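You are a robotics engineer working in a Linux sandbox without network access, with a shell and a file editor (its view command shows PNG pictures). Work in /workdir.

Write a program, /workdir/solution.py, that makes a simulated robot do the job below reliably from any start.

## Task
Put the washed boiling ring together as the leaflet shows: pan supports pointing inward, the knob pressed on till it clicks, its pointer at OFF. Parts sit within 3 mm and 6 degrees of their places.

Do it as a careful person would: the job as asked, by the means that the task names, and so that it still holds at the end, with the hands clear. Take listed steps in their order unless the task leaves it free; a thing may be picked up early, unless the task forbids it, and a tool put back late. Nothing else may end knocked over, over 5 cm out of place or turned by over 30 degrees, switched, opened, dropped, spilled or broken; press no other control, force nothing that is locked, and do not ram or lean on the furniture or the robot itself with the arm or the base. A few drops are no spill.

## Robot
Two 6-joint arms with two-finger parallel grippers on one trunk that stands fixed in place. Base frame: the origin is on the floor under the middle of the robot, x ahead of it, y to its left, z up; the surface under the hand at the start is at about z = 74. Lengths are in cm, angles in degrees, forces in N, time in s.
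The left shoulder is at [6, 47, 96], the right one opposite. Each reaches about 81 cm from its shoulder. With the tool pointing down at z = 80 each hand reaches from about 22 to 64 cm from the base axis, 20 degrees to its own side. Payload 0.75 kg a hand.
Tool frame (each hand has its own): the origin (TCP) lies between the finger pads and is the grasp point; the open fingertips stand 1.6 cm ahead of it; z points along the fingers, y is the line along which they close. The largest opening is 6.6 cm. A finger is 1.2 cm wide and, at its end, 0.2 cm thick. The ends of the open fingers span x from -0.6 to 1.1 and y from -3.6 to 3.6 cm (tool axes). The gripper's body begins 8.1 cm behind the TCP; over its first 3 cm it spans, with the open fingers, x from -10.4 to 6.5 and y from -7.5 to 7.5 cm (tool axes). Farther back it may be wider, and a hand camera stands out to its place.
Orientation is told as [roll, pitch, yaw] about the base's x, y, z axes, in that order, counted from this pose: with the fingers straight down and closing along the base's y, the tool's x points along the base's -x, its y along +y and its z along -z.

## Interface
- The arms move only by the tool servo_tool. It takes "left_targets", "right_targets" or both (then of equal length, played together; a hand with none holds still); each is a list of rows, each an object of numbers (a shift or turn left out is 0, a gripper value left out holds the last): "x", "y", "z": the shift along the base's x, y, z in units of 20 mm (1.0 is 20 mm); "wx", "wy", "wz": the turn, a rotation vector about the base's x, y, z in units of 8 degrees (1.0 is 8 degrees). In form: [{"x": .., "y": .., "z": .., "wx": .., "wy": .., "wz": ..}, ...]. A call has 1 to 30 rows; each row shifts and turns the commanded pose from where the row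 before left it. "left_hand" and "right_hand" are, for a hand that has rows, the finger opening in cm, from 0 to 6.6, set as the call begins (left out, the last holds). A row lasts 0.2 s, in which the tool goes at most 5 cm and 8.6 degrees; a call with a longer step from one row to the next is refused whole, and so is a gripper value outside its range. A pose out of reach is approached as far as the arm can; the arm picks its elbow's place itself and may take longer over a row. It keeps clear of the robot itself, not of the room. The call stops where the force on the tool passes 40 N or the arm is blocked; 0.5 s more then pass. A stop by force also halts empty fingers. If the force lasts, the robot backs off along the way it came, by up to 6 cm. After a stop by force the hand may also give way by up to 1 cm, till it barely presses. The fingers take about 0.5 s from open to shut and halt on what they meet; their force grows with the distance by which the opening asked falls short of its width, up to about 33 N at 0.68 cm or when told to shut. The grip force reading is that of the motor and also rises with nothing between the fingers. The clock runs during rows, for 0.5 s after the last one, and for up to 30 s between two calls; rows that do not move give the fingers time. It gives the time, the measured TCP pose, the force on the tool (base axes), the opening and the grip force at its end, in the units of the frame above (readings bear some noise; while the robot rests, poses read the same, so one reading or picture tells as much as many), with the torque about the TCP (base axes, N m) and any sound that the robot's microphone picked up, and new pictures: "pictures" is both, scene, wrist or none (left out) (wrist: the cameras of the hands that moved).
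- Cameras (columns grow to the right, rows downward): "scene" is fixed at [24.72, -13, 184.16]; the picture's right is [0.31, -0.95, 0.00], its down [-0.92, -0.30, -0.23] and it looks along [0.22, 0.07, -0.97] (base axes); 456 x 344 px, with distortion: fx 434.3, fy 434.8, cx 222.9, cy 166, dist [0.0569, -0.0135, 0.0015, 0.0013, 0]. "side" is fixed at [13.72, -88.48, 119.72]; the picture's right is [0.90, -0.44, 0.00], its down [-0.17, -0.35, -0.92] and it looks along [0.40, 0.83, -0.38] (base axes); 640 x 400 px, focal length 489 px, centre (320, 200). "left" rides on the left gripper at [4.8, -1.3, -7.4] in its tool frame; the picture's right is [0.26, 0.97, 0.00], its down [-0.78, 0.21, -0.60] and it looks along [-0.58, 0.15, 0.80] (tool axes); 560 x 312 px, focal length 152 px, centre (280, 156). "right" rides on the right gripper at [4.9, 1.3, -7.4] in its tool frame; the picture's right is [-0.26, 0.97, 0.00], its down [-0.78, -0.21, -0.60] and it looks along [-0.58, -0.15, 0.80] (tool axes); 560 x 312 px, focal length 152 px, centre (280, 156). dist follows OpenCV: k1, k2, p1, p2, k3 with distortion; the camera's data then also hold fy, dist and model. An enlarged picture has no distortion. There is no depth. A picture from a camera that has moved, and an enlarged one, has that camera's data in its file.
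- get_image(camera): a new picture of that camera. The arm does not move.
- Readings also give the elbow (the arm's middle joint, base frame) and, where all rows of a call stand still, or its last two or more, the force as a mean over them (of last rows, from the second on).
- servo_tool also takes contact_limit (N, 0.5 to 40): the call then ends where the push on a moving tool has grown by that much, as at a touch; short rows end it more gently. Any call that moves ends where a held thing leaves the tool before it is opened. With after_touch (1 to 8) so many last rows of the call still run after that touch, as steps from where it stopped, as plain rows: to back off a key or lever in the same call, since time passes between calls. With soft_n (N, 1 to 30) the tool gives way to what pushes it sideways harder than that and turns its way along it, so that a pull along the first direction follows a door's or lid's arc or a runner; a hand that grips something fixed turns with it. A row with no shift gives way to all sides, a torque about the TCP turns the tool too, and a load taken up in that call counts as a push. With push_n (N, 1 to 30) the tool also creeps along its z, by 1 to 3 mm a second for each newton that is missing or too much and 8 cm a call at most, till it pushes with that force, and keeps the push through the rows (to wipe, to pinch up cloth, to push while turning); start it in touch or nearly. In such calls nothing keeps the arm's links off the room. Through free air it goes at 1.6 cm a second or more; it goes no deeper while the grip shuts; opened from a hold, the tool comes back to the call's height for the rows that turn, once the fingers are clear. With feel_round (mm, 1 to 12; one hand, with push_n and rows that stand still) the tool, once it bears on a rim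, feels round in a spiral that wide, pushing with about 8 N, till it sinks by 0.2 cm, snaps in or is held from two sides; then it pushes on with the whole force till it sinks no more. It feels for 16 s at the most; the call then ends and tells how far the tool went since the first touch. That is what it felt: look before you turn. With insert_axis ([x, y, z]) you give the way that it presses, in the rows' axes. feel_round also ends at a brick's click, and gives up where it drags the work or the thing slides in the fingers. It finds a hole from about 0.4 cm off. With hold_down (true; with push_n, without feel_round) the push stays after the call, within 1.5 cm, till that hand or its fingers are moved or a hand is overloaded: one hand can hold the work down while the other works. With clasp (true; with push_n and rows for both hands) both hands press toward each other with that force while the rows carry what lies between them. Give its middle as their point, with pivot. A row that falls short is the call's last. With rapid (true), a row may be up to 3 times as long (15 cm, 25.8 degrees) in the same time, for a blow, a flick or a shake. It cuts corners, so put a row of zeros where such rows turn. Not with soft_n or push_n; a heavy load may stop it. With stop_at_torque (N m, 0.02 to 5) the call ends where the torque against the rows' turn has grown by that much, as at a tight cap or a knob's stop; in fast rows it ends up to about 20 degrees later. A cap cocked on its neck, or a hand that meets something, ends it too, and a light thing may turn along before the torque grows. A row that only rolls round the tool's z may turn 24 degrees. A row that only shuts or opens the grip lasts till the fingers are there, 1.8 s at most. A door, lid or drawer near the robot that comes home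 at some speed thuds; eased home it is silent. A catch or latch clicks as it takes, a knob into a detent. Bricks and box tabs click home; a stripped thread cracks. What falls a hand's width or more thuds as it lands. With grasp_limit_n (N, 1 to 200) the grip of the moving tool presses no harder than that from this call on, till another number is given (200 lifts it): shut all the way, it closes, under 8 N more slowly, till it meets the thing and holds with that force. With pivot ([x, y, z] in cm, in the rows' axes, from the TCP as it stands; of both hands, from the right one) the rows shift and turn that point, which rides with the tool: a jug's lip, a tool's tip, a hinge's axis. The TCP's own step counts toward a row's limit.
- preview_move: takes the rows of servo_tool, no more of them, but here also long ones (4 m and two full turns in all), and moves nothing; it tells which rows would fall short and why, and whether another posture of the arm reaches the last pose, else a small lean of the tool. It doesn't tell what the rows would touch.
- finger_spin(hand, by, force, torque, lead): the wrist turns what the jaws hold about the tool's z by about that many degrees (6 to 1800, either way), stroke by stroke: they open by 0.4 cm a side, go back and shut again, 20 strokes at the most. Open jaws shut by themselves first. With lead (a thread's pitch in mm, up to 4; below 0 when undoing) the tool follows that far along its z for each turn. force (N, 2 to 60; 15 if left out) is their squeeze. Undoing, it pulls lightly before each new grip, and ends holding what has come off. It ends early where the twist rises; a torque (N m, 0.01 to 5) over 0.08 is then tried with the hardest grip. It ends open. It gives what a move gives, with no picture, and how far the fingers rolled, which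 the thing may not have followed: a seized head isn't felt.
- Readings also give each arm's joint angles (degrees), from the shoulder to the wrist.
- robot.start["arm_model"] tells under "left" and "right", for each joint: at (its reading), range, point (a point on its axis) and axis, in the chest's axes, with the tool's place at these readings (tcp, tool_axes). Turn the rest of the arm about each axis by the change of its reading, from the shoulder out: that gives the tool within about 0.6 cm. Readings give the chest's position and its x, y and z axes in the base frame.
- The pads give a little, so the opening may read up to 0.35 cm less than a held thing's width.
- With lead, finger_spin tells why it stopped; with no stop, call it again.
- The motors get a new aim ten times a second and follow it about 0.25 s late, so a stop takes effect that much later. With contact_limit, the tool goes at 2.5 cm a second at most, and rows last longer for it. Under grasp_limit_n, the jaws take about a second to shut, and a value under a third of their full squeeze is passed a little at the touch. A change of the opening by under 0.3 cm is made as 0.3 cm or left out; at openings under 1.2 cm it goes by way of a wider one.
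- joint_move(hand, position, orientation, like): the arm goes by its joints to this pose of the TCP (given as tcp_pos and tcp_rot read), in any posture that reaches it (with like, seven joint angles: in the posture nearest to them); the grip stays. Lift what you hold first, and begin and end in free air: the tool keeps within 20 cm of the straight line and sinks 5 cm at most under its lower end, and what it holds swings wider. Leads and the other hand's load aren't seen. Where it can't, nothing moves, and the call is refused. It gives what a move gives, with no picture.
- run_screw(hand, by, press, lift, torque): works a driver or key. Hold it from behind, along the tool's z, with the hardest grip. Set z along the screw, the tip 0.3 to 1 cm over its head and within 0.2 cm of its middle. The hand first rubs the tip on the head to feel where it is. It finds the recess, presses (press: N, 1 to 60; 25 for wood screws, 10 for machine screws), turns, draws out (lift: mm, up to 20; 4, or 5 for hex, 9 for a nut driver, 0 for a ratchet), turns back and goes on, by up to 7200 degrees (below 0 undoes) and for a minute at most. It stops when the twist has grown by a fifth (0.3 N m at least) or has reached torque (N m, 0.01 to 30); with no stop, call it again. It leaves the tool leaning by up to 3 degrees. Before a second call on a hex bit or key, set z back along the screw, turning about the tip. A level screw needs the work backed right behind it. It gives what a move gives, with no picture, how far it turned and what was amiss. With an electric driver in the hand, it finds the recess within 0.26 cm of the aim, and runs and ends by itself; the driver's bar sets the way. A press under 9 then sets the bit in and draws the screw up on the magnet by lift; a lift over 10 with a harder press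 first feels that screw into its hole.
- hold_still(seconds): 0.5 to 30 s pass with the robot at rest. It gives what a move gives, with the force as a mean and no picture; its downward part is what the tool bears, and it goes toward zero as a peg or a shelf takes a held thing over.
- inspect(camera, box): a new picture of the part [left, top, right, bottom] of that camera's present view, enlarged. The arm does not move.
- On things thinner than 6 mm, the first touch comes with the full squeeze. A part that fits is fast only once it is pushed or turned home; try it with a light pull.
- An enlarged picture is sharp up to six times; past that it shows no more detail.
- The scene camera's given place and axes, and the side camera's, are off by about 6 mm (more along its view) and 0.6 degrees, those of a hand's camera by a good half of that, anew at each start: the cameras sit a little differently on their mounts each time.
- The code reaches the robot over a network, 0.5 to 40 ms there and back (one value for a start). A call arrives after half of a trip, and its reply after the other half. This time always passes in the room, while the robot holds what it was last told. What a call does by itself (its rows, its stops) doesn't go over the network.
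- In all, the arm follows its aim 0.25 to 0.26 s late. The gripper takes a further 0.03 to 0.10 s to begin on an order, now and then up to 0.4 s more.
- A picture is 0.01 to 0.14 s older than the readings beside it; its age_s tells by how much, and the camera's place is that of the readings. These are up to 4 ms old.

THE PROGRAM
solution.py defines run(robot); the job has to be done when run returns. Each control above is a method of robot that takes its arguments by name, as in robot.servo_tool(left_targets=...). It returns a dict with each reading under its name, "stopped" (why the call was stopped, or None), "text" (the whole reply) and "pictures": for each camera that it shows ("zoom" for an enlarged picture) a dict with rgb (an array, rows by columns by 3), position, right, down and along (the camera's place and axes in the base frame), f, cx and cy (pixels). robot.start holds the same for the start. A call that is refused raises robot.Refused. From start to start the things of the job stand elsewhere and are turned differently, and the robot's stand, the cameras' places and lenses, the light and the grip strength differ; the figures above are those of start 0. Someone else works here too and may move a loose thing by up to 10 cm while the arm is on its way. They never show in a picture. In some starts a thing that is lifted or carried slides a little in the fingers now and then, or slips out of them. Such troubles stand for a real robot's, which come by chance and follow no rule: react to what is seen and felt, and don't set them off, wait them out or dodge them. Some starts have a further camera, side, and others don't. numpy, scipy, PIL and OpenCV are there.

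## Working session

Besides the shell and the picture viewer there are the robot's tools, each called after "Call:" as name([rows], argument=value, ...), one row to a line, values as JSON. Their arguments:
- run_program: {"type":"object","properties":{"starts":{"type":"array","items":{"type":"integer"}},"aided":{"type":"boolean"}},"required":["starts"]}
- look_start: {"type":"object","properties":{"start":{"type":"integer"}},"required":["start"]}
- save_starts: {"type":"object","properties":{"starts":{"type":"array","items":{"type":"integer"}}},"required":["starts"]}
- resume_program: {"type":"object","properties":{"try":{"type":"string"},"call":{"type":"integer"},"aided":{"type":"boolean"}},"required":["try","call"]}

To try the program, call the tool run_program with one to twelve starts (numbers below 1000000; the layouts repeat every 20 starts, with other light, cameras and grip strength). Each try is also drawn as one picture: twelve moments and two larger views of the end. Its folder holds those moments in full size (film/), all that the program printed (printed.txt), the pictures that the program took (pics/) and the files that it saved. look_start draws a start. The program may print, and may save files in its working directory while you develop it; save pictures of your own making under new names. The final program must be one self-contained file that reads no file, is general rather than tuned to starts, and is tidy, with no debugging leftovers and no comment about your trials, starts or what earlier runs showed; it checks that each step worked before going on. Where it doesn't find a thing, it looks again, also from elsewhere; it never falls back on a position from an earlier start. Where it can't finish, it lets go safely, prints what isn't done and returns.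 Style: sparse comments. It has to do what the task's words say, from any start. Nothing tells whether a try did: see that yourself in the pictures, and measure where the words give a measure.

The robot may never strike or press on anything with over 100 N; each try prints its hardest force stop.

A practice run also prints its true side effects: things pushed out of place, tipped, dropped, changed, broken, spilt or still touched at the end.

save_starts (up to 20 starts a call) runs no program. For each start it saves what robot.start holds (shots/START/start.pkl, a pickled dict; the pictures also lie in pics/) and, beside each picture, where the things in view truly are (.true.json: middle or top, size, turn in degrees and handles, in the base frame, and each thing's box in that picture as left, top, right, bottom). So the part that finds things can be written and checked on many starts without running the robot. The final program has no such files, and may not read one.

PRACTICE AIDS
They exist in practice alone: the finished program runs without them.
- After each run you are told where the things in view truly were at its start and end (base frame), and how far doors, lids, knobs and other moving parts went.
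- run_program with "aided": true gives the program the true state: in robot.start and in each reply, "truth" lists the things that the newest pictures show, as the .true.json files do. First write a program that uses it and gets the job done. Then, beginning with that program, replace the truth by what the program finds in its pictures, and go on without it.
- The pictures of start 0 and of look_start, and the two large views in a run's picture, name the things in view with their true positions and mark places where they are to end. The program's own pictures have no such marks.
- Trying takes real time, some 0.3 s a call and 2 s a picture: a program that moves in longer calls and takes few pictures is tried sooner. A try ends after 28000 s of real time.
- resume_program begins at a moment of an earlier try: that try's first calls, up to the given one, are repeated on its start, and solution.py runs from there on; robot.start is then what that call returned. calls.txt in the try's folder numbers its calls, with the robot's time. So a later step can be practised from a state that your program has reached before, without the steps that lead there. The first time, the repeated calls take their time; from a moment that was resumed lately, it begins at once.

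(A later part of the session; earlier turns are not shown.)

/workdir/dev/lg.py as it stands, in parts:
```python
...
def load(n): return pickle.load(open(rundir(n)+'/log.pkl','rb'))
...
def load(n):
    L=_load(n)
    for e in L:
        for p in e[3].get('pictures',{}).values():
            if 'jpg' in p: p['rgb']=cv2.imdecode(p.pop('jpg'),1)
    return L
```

```bash
cd /workdir/dev; cat lg.py eng.py rec.py mk.sh fing.py kin1.py; cat x2.py
```

```text
import pickle,cv2,numpy as np,glob
def rundir(n): return glob.glob(f'/workdir/runs/{n}')[0] if isinstance(n,str) else glob.glob(f'/workdir/runs/{int(n):03d}_*')[0]
def load(n): return pickle.load(open(rundir(n)+'/log.pkl','rb'))
def pics(L): 
    return [(i,e[1],c,p,e[3]) for i,e in enumerate(L) for c,p in e[3].get('pictures',{}).items()]
def mosaic(ims,cols,name='a',size=None,scale=1):
    if size is None: size=(int(ims[0].shape[1]*scale),int(ims[0].shape[0]*scale))
    ims=[cv2.resize(i if i.ndim==3 else np.dstack([i]*3),size,interpolation=cv2.INTER_AREA if size[0]<i.shape[1] else cv2.INTER_CUBIC) for i in ims]
    while len(ims)%cols: ims.append(np.zeros_like(ims[0]))
    cv2.imwrite(f'/workdir/v/{name}.png',np.vstack([np.hstack(ims[i:i+cols]) for i in range(0,len(ims),cols)])[...,::-1])
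def proj(c,P):
    d=np.asarray(P,float)-c['position']; z=d@c['along']
    return np.stack([c['cx']+c['f']*(d@c['right'])/z,c['cy']+c['f']*(d@c['down'])/z],-1)
def rect(cs,o,ex,ey,xr,yr,s,grid=1):
    xs=np.arange(xr[0],xr[1],1/s); ys=np.arange(yr[1],yr[0],-1/s)
    X,Y=np.meshgrid(xs,ys); P=np.array(o)+X[...,None]*np.array(ex)+Y[...,None]*np.array(ey)
    out=np.zeros(X.shape+(3,),np.uint8)
    for c in cs:
        uv=(proj(c,P)-0.5).astype(np.float32); h,w=c['rgb'].shape[:2]
        m=(uv[...,0]>0)&(uv[...,0]<w-1)&(uv[...,1]>0)&(uv[...,1]<h-1)
        out[m]=cv2.remap(c['rgb'],uv[...,0],uv[...,1],cv2.INTER_CUBIC)[m]
    for x in np.arange(np.ceil(xr[0]),xr[1],grid):
        for y in np.arange(np.ceil(yr[0]),yr[1],grid):
            cv2.circle(out,(int(round((x-xr[0])*s)),int(round((yr[1]-y)*s))),1,(0,255,255) if x%5 or y%5 else (255,0,0),-1)
    return out
_load=load
def load(n):
    L=_load(n)
    for e in L:
        for p in e[3].get('pictures',{}).values():
            if 'jpg' in p: p['rgb']=cv2.imdecode(p.pop('jpg'),1)
    return L
import os,sys
for f in sorted(os.listdir('/workdir/src')):
    if f.endswith('.py'): exec(compile(open('/workdir/src/'+f).read(),f,'exec'))
from lg import *
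np.set_printoptions(precision=2,suppress=True,linewidth=170)
def overlay(pic,things,T,screens=(),col=(0,255,0),im=None,sc=1,sp=3):
    if im is None: im=cv2.resize(pic.rgb,None,fx=sc,fy=sc,interpolation=cv2.INTER_CUBIC)
    f=Fit.__new__(Fit); f.pictures=[pic]; f.things=things; f.screens=list(screens)
    for _,P,n in f.samples(T,sp):
        for u,v in (pic.pixel(apply(T,P))+.5)*sc: im[min(int(v),im.shape[0]-1),min(int(u),im.shape[1]-1)]=col
    return im
def tcp(r,h): return pose(r[h+'_tcp_pos'],Rotation.from_euler('xyz',r[h+'_tcp_rot'],degrees=True).as_matrix()@TOOL_DOWN)
def fmt(s): return np.r_[s[:3],s[3:]/DEG]

import pickle as _pk, time as _tm
np.set_printoptions(precision=2,suppress=True,linewidth=170)
class Recorder:
    """records all calls"""
    def __init__(s,robot):
        s.robot=robot; s.start=robot.start; s.Refused=robot.Refused; s.last=dict(robot.start); s.tag=''; s.log=[('start','',{},robot.start)]; s.notes=[]
    def __getattr__(s,name):
        def f(**k):
            r=getattr(s.robot,name)(**k); s.last.update({a:b for a,b in r.items() if a!='pictures'})
            P={c:dict(p,rgb=None,file=len(s.log)) for c,p in r.get('pictures',{}).items()}
            for c,p in r.get('pictures',{}).items(): P[c]['jpg']=cv2.imencode('.png',p['rgb'])[1]
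            s.log.append((name,s.tag,k,dict(s.last,pictures=P))); return r
        return f
    def dump(s): _pk.dump(s.log,open('log.pkl','wb')); _pk.dump(s.notes,open('notes.pkl','wb'))
#!/bin/bash
# usage: mk.sh [extra files]; builds solution.py from src plus the given dev files
cd /workdir; cat src/*.py > solution.py; for f in "$@"; do cat dev/$f >> solution.py; done
from ba import *
p=dict(x1=1.0,x0=0.0,t=.2,xa=2.25,ya=.45,yo=2.3,xb=-1.9,yb=.45,y0=0.)
def fingers(p,gap):
    out=[]
    for s in (1,-1):
        q=lambda x,y,z:(x,s*(y+gap/2+p['y0']),z)
        A,B,C,D,E,F=q(p['x1'],0,1.6),q(p['x1'],p['t'],1.6),q(p['x0'],0,1.6),q(p['xa'],p['ya'],-3),q(p['xa'],p['yo'],-3),q(p['xb'],p['yb'],-3)
        out.append(Block([A,B,C,D,E,F,q(p['x0'],p['t'],1.6),q(p['xb'],p['yo'],-3)],[(A,B),(A,C),(B,E),(C,F)]))
        out.append(Block([q(x,y,z) for x,z in((2.2,-2.7),(2.85,-3.7),(2.9,-4.6),(2.2,-6),(-2.8,-6),(-2.8,-4.4),(-1.8,-2.7)) for y in (.6,2.6)],[]))
    return [(out,np.eye(4))]
MOUNT={}
for h,s in(('left',-1),('right',1)):
    a=np.array([-.577,-.153*s,.803]); r=np.array([-.257*s,.966,0]); a/=norm(a); r-=a*(a@r); r/=norm(r)
    MOUNT[h]=pose([4.85,1.29*s,-7.43],np.column_stack([r,np.cross(a,r),a]))
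if __name__=='__main__':
    vs=[]
    for n,h in((5,'left'),(6,'right')):
        for ps,r,i in groups(n,h,['f']):
            g=r[h+'_finger_gap']; v=V([q for q in ps if q.f>200],inv(MOUNT[h]),lambda p,g=g:(fingers(p,g),[]),spread(.5,.35)); v.h=h; v.g=g; vs.append(v)
    for h in('left','right'):
        v=[v for v in vs if v.h==h][0]
        f=Fit(v.pics,fingers(p,v.g),v.T,carried(spread(.45,.35),v.T)); print(h,fmt(change(MOUNT[h],inv(f.pose))),f.match)
        for u in vs:
            if u.h==h: u.T=f.pose.copy()
    p=bundle(vs,p,['x0','t','xa','ya','yo','xb','yb','y0'],widths=(8,8,6,6,4,4,3,3,2,2,1.5,1,1),sd=.3)
    for v in vs: print(v.h,v.g,inv(v.T)[:3,3]-MOUNT[v.h][:3,3],fmt(change(MOUNT[v.h],inv(v.T))))
    mosaic([overlay(q,fingers(p,v.g),v.T) for v in (vs[0],vs[5]) for q in v.pics],2,'a')
from ba import *
from fing import MOUNT
def truth(L): return L[0][3]['truth']
def bodyT(L):
    t=[t for t in truth(L) if 'body' in t['name']][0]
    return pose([t['centre'][0],t['centre'][1],81],yaw=t['yaw']+90)@pose([2,0,0])
def handeye(pics,h,gap=6.6):
    T=inv(MOUNT[h])@TIPS
    return Fit(pics,[(finger_shapes(gap),np.eye(4))],T,carried(spread([.25,.25,.45],.3),T)).pose
if __name__=='__main__':
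  out={}
  for n in ('007_start0','007_start5','007_start12'):
    L=load(n); B=bodyT(L)
    for h in ('right','left'):
        G=groups(n,h); Es=[handeye(g[0][:3],h) for g in G[:6]]; E=Es[0].copy(); E[:3,3]=np.median([e[:3,3] for e in Es],0)
        print(n,h,'E sd',np.std([e[:3,3] for e in Es],0)); rows=[]
        for ps,r,i in G:
            A=tcp(r,h)@TIPS; T=E@inv(A)@B; scr=[(finger_shapes(6.6),E)]
            c=carried(spread(.6,3),inv(A)@B)
            f=Fit(ps[:1],[BODY],T,c,scr); f=Fit(ps[:3],[BODY],f.pose,carried(spread(.3,1),inv(A)@B),scr)
            W=inv(f.pose)@E; Bt=B@W; cv=carried(f.cov,W)
            rows.append((joints(h,tcp(r,h))[0],A,W,cv,f.match,f.count,i,f.pose))
            if n=='007_start5': print(i,A[:3,3].round(),'q',(rows[-1][0]/DEG).round(),Bt[:3,3]-A[:3,3],Rotation.from_matrix(Bt[:3,:3]@A[:3,:3].T).as_rotvec()/DEG,round(f.match,2),f.count,fmt(np.sqrt(np.diag(cv)))[[2,3]])
        out[n,h]=(B,E,rows)
  pickle.dump(out,open('kin.pkl','wb'))
def run(robot):
    R=Recorder(robot); rng=np.random.RandomState(3); A={h:Arm(R,h) for h in SIDE}
    def go(a,T,**k):
        q0=a.angles(); q1=a.solve(T); n=int(max(1,abs(q1-q0).max()/DEG/5)); a.follow([q0+(q1-q0)*t for t in np.arange(1,n+1)/n],**k)
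    def qr(r,h): return np.array(r[h+'_joint angles'])[[0,1,3,4,5,6]]*[-SIDE[h],1,1,-SIDE[h],1,-SIDE[h]]
    try:
        go(A['left'],pose([20,50,106],TOOL_DOWN))
        h,p,lean='right',[53,0,92],35
        a=A[h]; v=np.array(p)-shoulder(h); b=np.arctan2(v[1],v[0])
        T=pose(p,turn(np.array([np.sin(b),-np.cos(b),0])*lean*DEG)@turn(UP*b)@TOOL_DOWN); go(a,T); a.reply=R.hold_still(seconds=2)
        for j,d in ((4,.15),(0,.08),(2,.25)):
            q0=qr(a.reply,h); p0=np.array(a.reply[h+'_tcp_pos']); c0=a.aim.copy(); print('joint',j)
            for s in [1]*6+[-1]*6:
                g=a.aim+np.eye(6)[j]*s*d*DEG; a.send([g+np.eye(6)[5]*1.5*DEG,g,g]); r1=a.reply; a.reply=R.hold_still(seconds=1)
                print(round((a.aim-c0)[j]/DEG,2),qr(r1,h)-q0,r1[h+'_tcp_pos']-p0,'|',qr(a.reply,h)-q0,a.reply[h+'_tcp_pos']-p0)
    except Trouble as e: print(e)
    finally: R.dump()
```

View /workdir/start0/pics/000_scene.png

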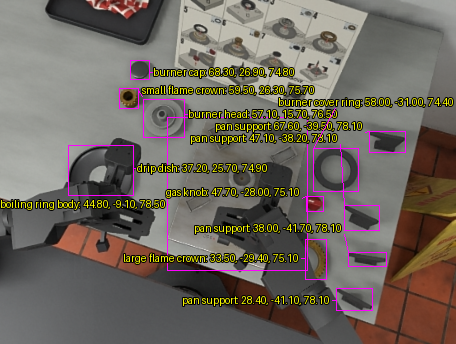

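View /workdir/start0/pics/000_side.png

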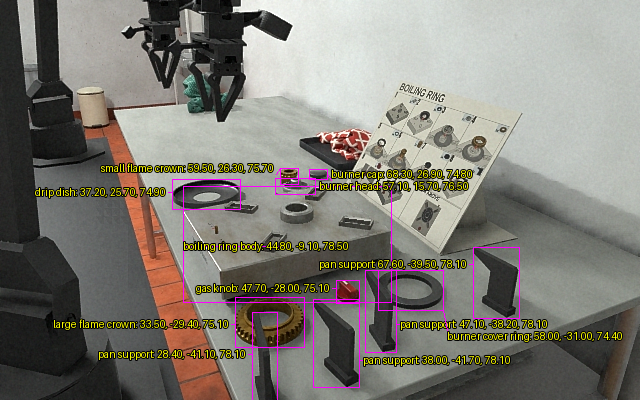

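```bash
cd /workdir; cat dev/x1.py; ls shots/0 shots/0/pics; cat shots/0/pics/*scene.true.json | head -c 2500; echo; cat shots/0/pics/000_scene.json; cat dev/kin2.py dev/kin3.py
```

```text
def run(robot):
    R=Recorder(robot); rng=np.random.RandomState(3); A={h:Arm(R,h) for h in SIDE}
    def go(a,T,**k):
        q0=a.angles(); q1=a.solve(T); n=int(max(1,abs(q1-q0).max()/DEG/5)); a.follow([q0+(q1-q0)*t for t in np.arange(1,n+1)/n],**k)
    try:
        a=A['right']; go(A['left'],pose([20,50,106],TOOL_DOWN))
        for h,p,lean in (('right',[50,-9,91],15),('right',[55,2,92],40),('left',[50,-5,91],42),('left',[40,25,85],0)):
            a=A[h]; v=np.array(p)-shoulder(h); b=np.arctan2(v[1],v[0])
            T=pose(p,turn(np.array([np.sin(b),-np.cos(b),0])*lean*DEG)@turn(UP*b)@TOOL_DOWN)
            go(a,pose([0,0,4])@T); print(h,'big',a.tips()[:3,3]-p-[0,0,4],joints(h,T@inv(TIPS))[1])
            for k in range(10):
                G=pose(rng.randn(3)*[.3,.3,.3]+[0,0,2*(k%2==0)])@T; out=[]
                for i in range(7):
                    if a.settle(G,tries=1): break
                    e=(a.tips()-G)[:3,3]; out.append(f'{norm(e[:2]):.2f}/{e[2]:+.2f}')
                print('  ',' '.join(out))
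            if h=='right' and lean==40: go(a,pose([20,-50,106],TOOL_DOWN))
    except Trouble as e: print(e)
    finally: R.dump()
shots/0:
pics
start.pkl

shots/0/pics:
000_left.json
000_left.png
000_left.true.json
000_right.json
000_right.png
000_right.true.json
000_scene.json
000_scene.png
000_scene.true.json
000_side.json
000_side.png
000_side.true.json
{"time_s": 0.0, "things": [{"name": "boiling ring body", "centre": [44.8, -9.1, 78.5], "size": [26.0, 34.0, 9.0], "yaw": -89.0, "tilt": 0, "foot_top_z": [74.0, 83.0], "box": [167, 117, 307, 270]}, {"name": "pan support", "centre": [28.4, -41.1, 78.1], "size": [8.5, 2.0, 8.3], "yaw": -100.0, "tilt": 0, "foot_top_z": [74.0, 82.3], "box": [336, 288, 372, 310]}, {"name": "pan support", "centre": [38.0, -41.7, 78.1], "size": [8.5, 2.0, 8.3], "yaw": -81.0, "tilt": 0, "foot_top_z": [74.0, 82.3], "box": [348, 252, 386, 266]}, {"name": "pan support", "centre": [47.1, -38.2, 78.1], "size": [8.5, 2.0, 8.3], "yaw": -98.0, "tilt": 0, "foot_top_z": [74.0, 82.3], "box": [344, 205, 379, 230]}, {"name": "pan support", "centre": [67.6, -39.5, 78.1], "size": [8.5, 2.0, 8.3], "yaw": -84.0, "tilt": 0, "foot_top_z": [74.0, 82.3], "box": [369, 131, 405, 152]}, {"name": "drip dish", "centre": [37.2, 25.7, 74.9], "size": [16.4, 16.4, 1.8], "yaw": -109.0, "tilt": 0, "foot_top_z": [74.0, 75.8], "box": [68, 145, 133, 195]}, {"name": "burner head", "centre": [57.1, 15.7, 76.5], "size": [10.4, 10.4, 5.0], "yaw": -91.0, "tilt": 0, "foot_top_z": [74.0, 79.0], "box": [143, 99, 184, 137]}, {"name": "large flame crown", "centre": [33.5, -29.4, 75.1], "size": [10.4, 10.4, 2.2], "yaw": -89.0, "tilt": 0, "foot_top_z": [74.0, 76.2], "box": [305, 239, 326, 279]}, {"name": "burner cover ring", "centre": [58.0, -31.0, 74.4], "size": [11.0, 11.0, 0.9], "yaw":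 -86.0, "tilt": 0, "foot_top_z": [74.0, 74.9], "box": [313, 148, 358, 191]}, {"name": "small flame crown", "centre": [59.5, 26.3, 75.7], "size": [4.6, 4.6, 3.4], "yaw": -118.0, "tilt": 0, "foot_top_z": [74.0, 77.4], "box": [119, 88, 138, 108]}, {"name": "burner cap", "centre": [68.3, 26.9, 74.8], "size": [5.0, 5.0, 1.7], "yaw": -84.0, "tilt": 0, "foot_top_z": [74.0, 75.7], "box": [130, 60, 149, 79]}, {"name": "gas knob", "centre": [47.7, -28.0, 75.1], "size": [3.8, 3.8, 2.2], "yaw": -88.0, "tilt": 0, "foot_top_z": [74.0, 76.2], "box": [306, 196, 323, 211]}]}
{"position": [24.72, -13.0, 184.16], "right": [0.3117, -0.9502, 0.0], "down": [-0.9243, -0.3032, -0.2316], "along": [0.22, 0.0722, -0.9728], "f": 434.3, "cx": 222.9, "cy": 166.0, "fy": 434.8, "dist": [0.0569, -0.0135, 0.0015, 0.0013, 0], "model": "radial", "age_s": 0.095}from ba import *
from fing import MOUNT
from kin1 import bodyT, handeye
out={}
for n in ('009_start0','009_start5','009_start13','009_start3'):
    L=load(n); B=bodyT(L)
    for h in ('right','left'):
        G=groups(n,h); Es=[handeye(g[0][:3],h) for g in G[:6]]; E=Es[0].copy(); E[:3,3]=np.median([e[:3,3] for e in Es],0)
        print(n,h,'E sd',np.std([e[:3,3] for e in Es],0)); rows=[]
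        for ps,r,i in G:
            A=tcp(r,h)@TIPS; T=E@inv(A)@B; scr=[(finger_shapes(6.6),E)]
            c=carried(spread(.6,3),inv(A)@B)
            f=Fit(ps[:1],[BODY],T,c,scr); f=Fit(ps[:3],[BODY],f.pose,carried(spread(.3,1),inv(A)@B),scr)
            W=inv(f.pose)@E; Bt=B@W; cv=carried(f.cov,W)
            qr=np.array(r[h+'_joint angles'])[[0,1,3,4,5,6]]*[-SIDE[h],1,1,-SIDE[h],1,-SIDE[h]]*DEG
            rows.append((joints(h,tcp(r,h))[0],A,W,cv,f.match,f.count,i,f.pose,qr))
            if n=='009_start5': print(i,A[:3,3].round(),'q',(rows[-1][0]/DEG).round(),Bt[:3,3]-A[:3,3],Rotation.from_matrix(Bt[:3,:3]@A[:3,:3].T).as_rotvec()/DEG,round(f.match,2),f.count,fmt(np.sqrt(np.diag(cv)))[[2,3]])
        out[n,h]=(B,E,rows)
pickle.dump(out,open('kin2.pkl','wb'))
from eng import *
D=pickle.load(open('kin2.pkl','rb'))
Bc=[0]
def feats(h,q,A,prev,kinds):
    T,J=forward(h,q); tip=A[:3,3]; J=J.copy(); J[:3]+=np.cross(J[3:].T,tip-T[:3,3]).T
    F=[];S=[];N=[]
    def add(n,col,sd): F.append(col);S.append(sd);N.append(n)
    for j in range(6): add(f'o{j}',J[:,j]*DEG,3)
    for k in range(3):
        e=np.eye(3)[k]; add(f'bt{k}',np.r_[e,0,0,0],.1)
    add('byaw',np.r_[np.cross(UP,tip-[50,0,81]),UP]*DEG,.5)
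    if 'g' in kinds:
        add('g1',J[:,1]*DEG*np.sin(q[1]+.2),2); add('g12',J[:,1]*DEG*np.sin(q[1]+q[2]),2); add('g2',J[:,2]*DEG*np.sin(q[1]+q[2]),2)
        for j in (1,2,3,4): add(f'gh{j}',J[:,j]*DEG*(np.cross(J[3:,j],T[:3,2])@-UP),2)
    if 'b' in kinds:
        for j in range(6): add(f'b{j}',J[:,j]*DEG*np.sign(q[j]-prev[j]),.5)
    if 's' in kinds:
        for j in range(6): add(f's{j}',J[:,j]*DEG*np.sin(q[j]),1); add(f'c{j}',J[:,j]*DEG*np.cos(q[j]),1)
    if 'k' in kinds:
        for j in range(6): add(f'k{j}',J[:,j]*DEG*q[j],1)
    if 't' in kinds:
        for k in range(3): e=A[:3,k]; add(f'tt{k}',np.r_[e,0,0,0],.2); add(f'tr{k}',np.r_[0,0,0,e]*DEG,.5)
    if 'S' in kinds:
        cam=apply(A,[4.4,0,-8.85]); add('scale%',np.r_[(cam-Bc[0])/100,0,0,0],2)
    if 'w' in kinds:
        for k in range(3): e=np.eye(3)[k]; add(f'wt{k}',np.r_[e,0,0,0],.5); add(f'wr{k}',np.r_[np.cross(e,tip-shoulder(h)),e]*DEG,1)
    if 'l' in kinds:
        Tq=pose(shoulder(h))
        for j in range(5):
            a=J[3:,j]; b=J[3:,j+1]; n=np.cross(a,b)
            if norm(n)<.1: n=np.cross(a,UP)
            n/=norm(n); add(f'tw{j}',np.r_[0,0,0,n]*DEG,1); add(f'tl{j}',np.r_[n,0,0,0],.3); add(f'ta{j}',np.r_[a,0,0,0],.3)
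    return np.array(F).T,np.array(S),N
def fit(key,kinds,show=False):
    B,E,rows=D[key]; Bc[0]=B[:3,3]; h=key[1]; X=[];Y=[]; prev=rows[0][0]
    for q,A,W,cv,m,c,i,P,qr in rows:
        Bt=B@W; y=np.r_[Bt[:3,3]-A[:3,3],Rotation.from_matrix(Bt[:3,:3]@A[:3,:3].T).as_rotvec()]
        F,S,N=feats(h,q,A,prev,kinds); prev=q
        if m>.6: X.append(F);Y.append(y)
    w=np.r_[[1/.04]*3,[1/(.12*DEG)]*3]; X=np.array(X)*w[:,None];Y=np.array(Y)*w
    def solve(x,y): x=x.reshape(-1,x.shape[-1]); return np.linalg.solve(x.T@x+np.diag(1/S**2),x.T@y.ravel())
    p=solve(X,Y); loo=np.array([(Y[i]-X[i]@solve(np.delete(X,i,0),np.delete(Y,i,0)))/w for i in range(len(X))])
    if show: print(' '.join(f'{n}={v:.2f}' for n,v in zip(N,p)))
    return fmt(np.sqrt((loo**2).mean(0))),fmt(np.sqrt(((Y/w)**2).mean(0)))
if __name__=='__main__':
  for key in D:
    print(key,len(D[key][2]),'raw',fit(key,'')[1])
    for kinds in ('','t','tg','tb','ts','tk','tw','tl','tgb','tgbs','tgbslw'): print('  ',kinds.ljust(8),fit(key,kinds)[0])
```

```bash
cd /workdir/dev; cat > q.py <<'E'
from eng import *
import pickle
for n in ('007_start5','009_start5','002_start0','003_start0'):
    try: L=load(n)
    except Exception as e: print(e); continue
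    seen=set()
    for e in L:
        if e[0]=='inspect':
            p=list(e[3]['pictures'].values())[0]; b=e[2]['box']; k=(e[2]['camera'],round(b[2]-b[0]),round(b[3]-b[1]))
            if k not in seen and len(seen)<8: seen.add(k); print(n,e[2],p['rgb'].shape,p['f'],p['cx'],p['cy'],list(p))
for s in range(20):
    S=pickle.load(open(f'/workdir/shots/{s}/start.pkl','rb')); p=S['pictures']['scene']
    print(s,list(S['pictures']),p['rgb'].shape,np.array(p['position']),np.array(p['along']),p['f'],p.get('dist'),p.get('model'),S['pictures']['left']['rgb'].shape,S['pictures']['left']['f'])
print(list(S)); print(S['text'][:1500])
E
python q.py; cat ba.py | head -40
```

```text
007_start5 {'camera': 'scene', 'box': [107, 81, 315, 238]} (347, 456, 3) 895.3 254.0 187.7 ['position', 'right', 'down', 'along', 'f', 'cx', 'cy', 'age_s', 'rgb']
007_start5 {'camera': 'scene', 'box': [286, 235, 362, 292]} (347, 456, 3) 2467.1 -379.5 -411.9 ['position', 'right', 'down', 'along', 'f', 'cx', 'cy', 'age_s', 'rgb']
007_start5 {'camera': 'scene', 'box': [297, 157, 373, 215]} (347, 456, 3) 2444.2 -440.6 54.1 ['position', 'right', 'down', 'along', 'f', 'cx', 'cy', 'age_s', 'rgb']
007_start5 {'camera': 'scene', 'box': [50, 154, 143, 224]} (347, 456, 3) 2020.0 851.2 59.7 ['position', 'right', 'down', 'along', 'f', 'cx', 'cy', 'age_s', 'rgb']
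007_start5 {'camera': 'side', 'box': [169, 122, 511, 335]} (400, 640, 3) 936.9 282.6 146.7 ['position', 'right', 'down', 'along', 'f', 'cx', 'cy', 'age_s', 'rgb']
007_start5 {'camera': 'side', 'box': [146, 322, 264, 395]} (400, 640, 3) 2715.5 943.7 -659.7 ['position', 'right', 'down', 'along', 'f', 'cx', 'cy', 'age_s', 'rgb']
007_start5 {'camera': 'side', 'box': [258, 308, 375, 381]} (400, 640, 3) 2738.7 339.1 -590.4 ['position', 'right', 'down', 'along', 'f', 'cx', 'cy', 'age_s', 'rgb']
007_start5 {'camera': 'side', 'box': [299, 315, 417, 389]} (400, 640, 3) 2706.3 114.6 -621.6 ['position', 'right', 'down', 'along', 'f', 'cx', 'cy', 'age_s', 'rgb']
009_start5 {'camera': 'left', 'box': [0, 0, 280, 156]} (312, 560, 3) 304.2 560.0 312.0 ['position', 'right', 'down', 'along', 'f', 'cx', 'cy', 'age_s', 'rgb', 'file']
009_start5 {'camera': 'right', 'box': [0, 0, 280, 156]} (312, 560, 3) 304.2 560.0 312.0 ['position', 'right', 'down', 'along', 'f', 'cx', 'cy', 'age_s', 'rgb', 'file']
[Errno 2] No such file or directory: '/workdir/runs/002_start0/log.pkl'
[Errno 2] No such file or directory: '/workdir/runs/003_start0/log.pkl'
0 ['scene', 'right', 'left', 'side'] (344, 456, 3) [ 24.72 -13.   184.16] [ 0.22  0.07 -0.97] 434.3 [ 0.06 -0.01  0.    0.    0.  ] radial (312, 560, 3) 152.1
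1 ['scene', 'right', 'left', 'side'] (344, 456, 3) [ 69.05  -0.5  218.69] [-0.15  0.09 -0.98] 468.0 [ 0.06 -0.01  0.    0.    0.  ] radial (312, 560, 3) 152.1
2 ['scene', 'right', 'left', 'side'] (344, 456, 3) [ 12.58 -25.8  210.71] [ 0.26  0.19 -0.95] 468.0 [ 0.06 -0.01  0.    0.    0.  ] radial (312, 560, 3) 152.1
3 ['scene', 'right', 'left', 'side'] (344, 456, 3) [ 23.07 -20.89 182.36] [ 0.28  0.17 -0.95] 372.0 [ 0.06 -0.01  0.    0.    0.  ] radial (312, 560, 3) 152.1
4 ['scene', 'right', 'left', 'side'] (344, 456, 3) [ 35.48 -19.4  183.46] [ 0.12  0.16 -0.98] 261.7 [ 0.06 -0.01  0.    0.    0.  ] radial (312, 560, 3) 152.1
5 ['scene', 'right', 'left', 'side'] (344, 456, 3) [ 32.72  -5.11 182.71] [ 0.15  0.03 -0.99] 406.9 [ 0.06 -0.01  0.    0.    0.  ] radial (312, 560, 3) 152.1
6 ['scene', 'right', 'left', 'side'] (344, 456, 3) [ 22.48 -11.87 178.15] [ 0.27  0.1  -0.96] 388.1 [ 0.06 -0.01  0.    0.    0.  ] radial (312, 560, 3) 152.1
7 ['scene', 'right', 'left', 'side'] (344, 456, 3) [ 25.66 -15.3  182.24] [ 0.17  0.24 -0.96] 318.3 [ 0.06 -0.01  0.    0.    0.  ] radial (312, 560, 3) 152.1
8 ['scene', 'right', 'left', 'side'] (344, 456, 3) [ 28.8  -18.34 179.57] [ 0.23  0.15 -0.96] 302.7 [ 0.06 -0.01  0.    0.    0.  ] radial (312, 560, 3) 152.1
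9 ['scene', 'right', 'left', 'side'] (344, 456, 3) [ 25.85   3.88 184.57] [ 0.22  0.09 -0.97] 425.9 [ 0.06 -0.01  0.    0.    0.  ] radial (312, 560, 3) 152.1
10 ['scene', 'right', 'left', 'side'] (344, 456, 3) [ 29.1   -7.38 180.05] [ 0.14  0.11 -0.98] 327.6 [ 0.06 -0.01  0.    0.    0.  ] radial (312, 560, 3) 152.1
11 ['scene', 'right', 'left', 'side'] (344, 456, 3) [ 29.28 -10.82 177.5 ] [ 0.18  0.22 -0.96] 331.3 [ 0.06 -0.01  0.    0.    0.  ] radial (312, 560, 3) 152.1
12 ['scene', 'right', 'left', 'side'] (344, 456, 3) [ 26.25   6.17 181.22] [ 0.19  0.17 -0.97] 357.8 [ 0.06 -0.01  0.    0.    0.  ] radial (312, 560, 3) 152.1
13 ['scene', 'right', 'left', 'side'] (344, 456, 3) [  7.37 -18.37 215.35] [ 0.27  0.16 -0.95] 468.0 [ 0.06 -0.01  0.    0.    0.  ] radial (312, 560, 3) 152.1
14 ['scene', 'right', 'left', 'side'] (344, 456, 3) [ 29.28 -18.13 183.9 ] [ 0.16  0.17 -0.97] 283.7 [ 0.06 -0.01  0.    0.    0.  ] radial (312, 560, 3) 152.1
15 ['scene', 'right', 'left', 'side'] (344, 456, 3) [ 29.57 -23.45 178.21] [ 0.18  0.09 -0.98] 335.5 [ 0.06 -0.01  0.    0.    0.  ] radial (312, 560, 3) 152.1
16 ['scene', 'right', 'left', 'side'] (344, 456, 3) [ 32.21 -12.27 181.18] [ 0.16  0.18 -0.97] 304.8 [ 0.06 -0.01  0.    0.    0.  ] radial (312, 560, 3) 152.1
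17 ['scene', 'right', 'left', 'side'] (344, 456, 3) [ 28.89  -8.98 185.59] [ 0.14  0.12 -0.98] 371.8 [ 0.06 -0.01  0.    0.    0.  ] radial (312, 560, 3) 152.1
18 ['scene', 'right', 'left', 'side'] (344, 456, 3) [ 28.33  18.41 181.54] [ 0.18 -0.04 -0.98] 416.3 [ 0.06 -0.01  0.    0.    0.  ] radial (312, 560, 3) 152.1
19 ['scene', 'right', 'left', 'side'] (344, 456, 3) [ 13.01  -4.06 214.72] [ 0.28 -0.03 -0.96] 468.0 [ 0.06 -0.01  0.    0.    0.  ] radial (312, 560, 3) 152.1
['stopped', 'text', 'time', 'left_tcp_pos', 'left_tcp_rot', 'left_force', 'left_wrist_torque', 'left_finger_gap', 'left_grip_force', 'left_joint angles', 'left_elbow', 'right_tcp_pos', 'right_tcp_rot', 'right_force', 'right_wrist_torque', 'right_finger_gap', 'right_grip_force', 'right_joint angles', 'right_elbow', 'chest position', 'chest axes', 'pictures', 'arm_model']
time: 0.0
left_tcp_pos: [32.8, 13.16, 105.31]
left_tcp_rot: [0.6, 0.5, -0.2]
left_force: [0.4, -0.7, -0.4]
left_wrist_torque: [-0.05, -0.02, 0.02]
left_finger_gap: 6.6
left_grip_force: 0.1
left_joint angles: [51.6, 15.0, 0.0, 71.5, 0.1, 94.3, 51.3]
left_elbow: [14.4, 36.4, 123.39]
right_tcp_pos: [41.06, -20.42, 98.61]
right_tcp_rot: [-0.6, 0.7, 0.2]
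right_force: [0.0, 0.4, -0.1]
right_wrist_torque: [0.0, 0.02, 0.01]
right_finger_gap: 6.6
right_grip_force: 0.0
right_joint angles: [37.2, 17.3, 0.0, 80.9, 0.0, 82.8, 37.0]
right_elbow: [17.71, -38.22, 122.9]
chest position: [0.01, 0.01, 96.02]
chest axes: [[1.0, 0.0, 0.0], [0.0, 1.0, 0.0], [0.0, 0.0, 1.0]]
from eng import *
class V:
    """pictures of one camera pose; T = group pose in camera; build(p)->(things,screens)"""
    def __init__(s,pictures,T,build,cov): s.pics=sorted(pictures,key=lambda p:-p.f); s.T=T; s.T0=T.copy(); s.build=build; s.info=np.linalg.inv(cov)
def bundle(views,p,free,widths=(3,2,1.5,1.2,1,1),sd=.15,sp=4,verbose=True):
    p=dict(p); p0=dict(p); n=len(free)
    for w in widths:
        S=np.eye(n)/sd**2; g=-np.array([p[k]-p0[k] for k in free])/sd**2; back=[]; tot=[]
        for v in views:
            T=v.T; eye=inv(T)[:3,3]; f=v.pics[0].f
            things,screens=v.build(p); step=lambda q:sp*norm(q-eye)/f
            P,Tg=edge_points(things,eye,step)
            D=[]
            for k in free:
                for e in (1e-5,-1e-5,1e-7,-1e-7):
                    Q=edge_points(v.build(dict(p,**{k:p[k]+e}))[0],eye,step)[0]
                    if Q.shape==P.shape and abs(Q-P).max()<30*abs(e): D.append((Q-P)/e); break
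                else: D.append(0*P)
            D=np.stack(D,-1) if n else np.zeros(P.shape+(0,))
            X=apply(T,P); free_=(X[:,2]>2)&np.any([q.inside(q.pixel(X)) for q in v.pics],0)
            free_[free_]=~hidden(things,P[free_],eye); free_[free_]=~hidden(screens,X[free_],np.zeros(3))
            rows=[]
            for q in v.pics:
                uv=q.pixel(X); t=(q.pixel(X+.01*Tg@T[:3,:3].T)-uv)*norm(X)[:,None]*100/q.f
                m=free_&q.inside(uv)&(norm(t)>.25); free_&=~q.inside(uv)
                if not m.any(): continue
                nn=t[m,::-1]*[-1,1]/norm(t[m])[:,None]; x=X[m]
                sl=np.c_[nn,-(nn*x[:,:2]).sum(1)/x[:,2]]*q.f/x[:,2:]@T[:3,:3]
                pl,pw=q.crossings(uv[m],nn,int(3*w+1))
                K=pw*np.exp(-.5*(pl/w)**2); ms=K.sum(1); tg=(K*pl).sum(1)/(ms+1e-9)
                rows.append((np.c_[sl,np.cross(P[m],sl)],np.einsum('ni,nik->nk',sl,D[m]),tg,ms**2/(ms**2+.1)*q.f/f,K.max(1)))
            if not rows: back.append(None); continue
            A,B,r,W,km=(np.concatenate(a) for a in zip(*rows)); r=r*1.3
            tot.append(np.mean(km>.2))
            H=A.T@(W[:,None]*A)+v.info; C=A.T@(W[:,None]*B); a=A.T@(W*r)-v.info@change(v.T0,T); Hi=np.linalg.inv(H)
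            S+=B.T@(W[:,None]*B)-C.T@Hi@C; g+=B.T@(W*r)-C.T@Hi@a; back.append((Hi,a,C))
        d=np.linalg.solve(S,g) if n else np.zeros(0)
        for k,x in zip(free,d): p[k]+=x
        for v,b in zip(views,back):
            if b: v.T=v.T@nudge(b[0]@(b[1]-b[2]@d))
```

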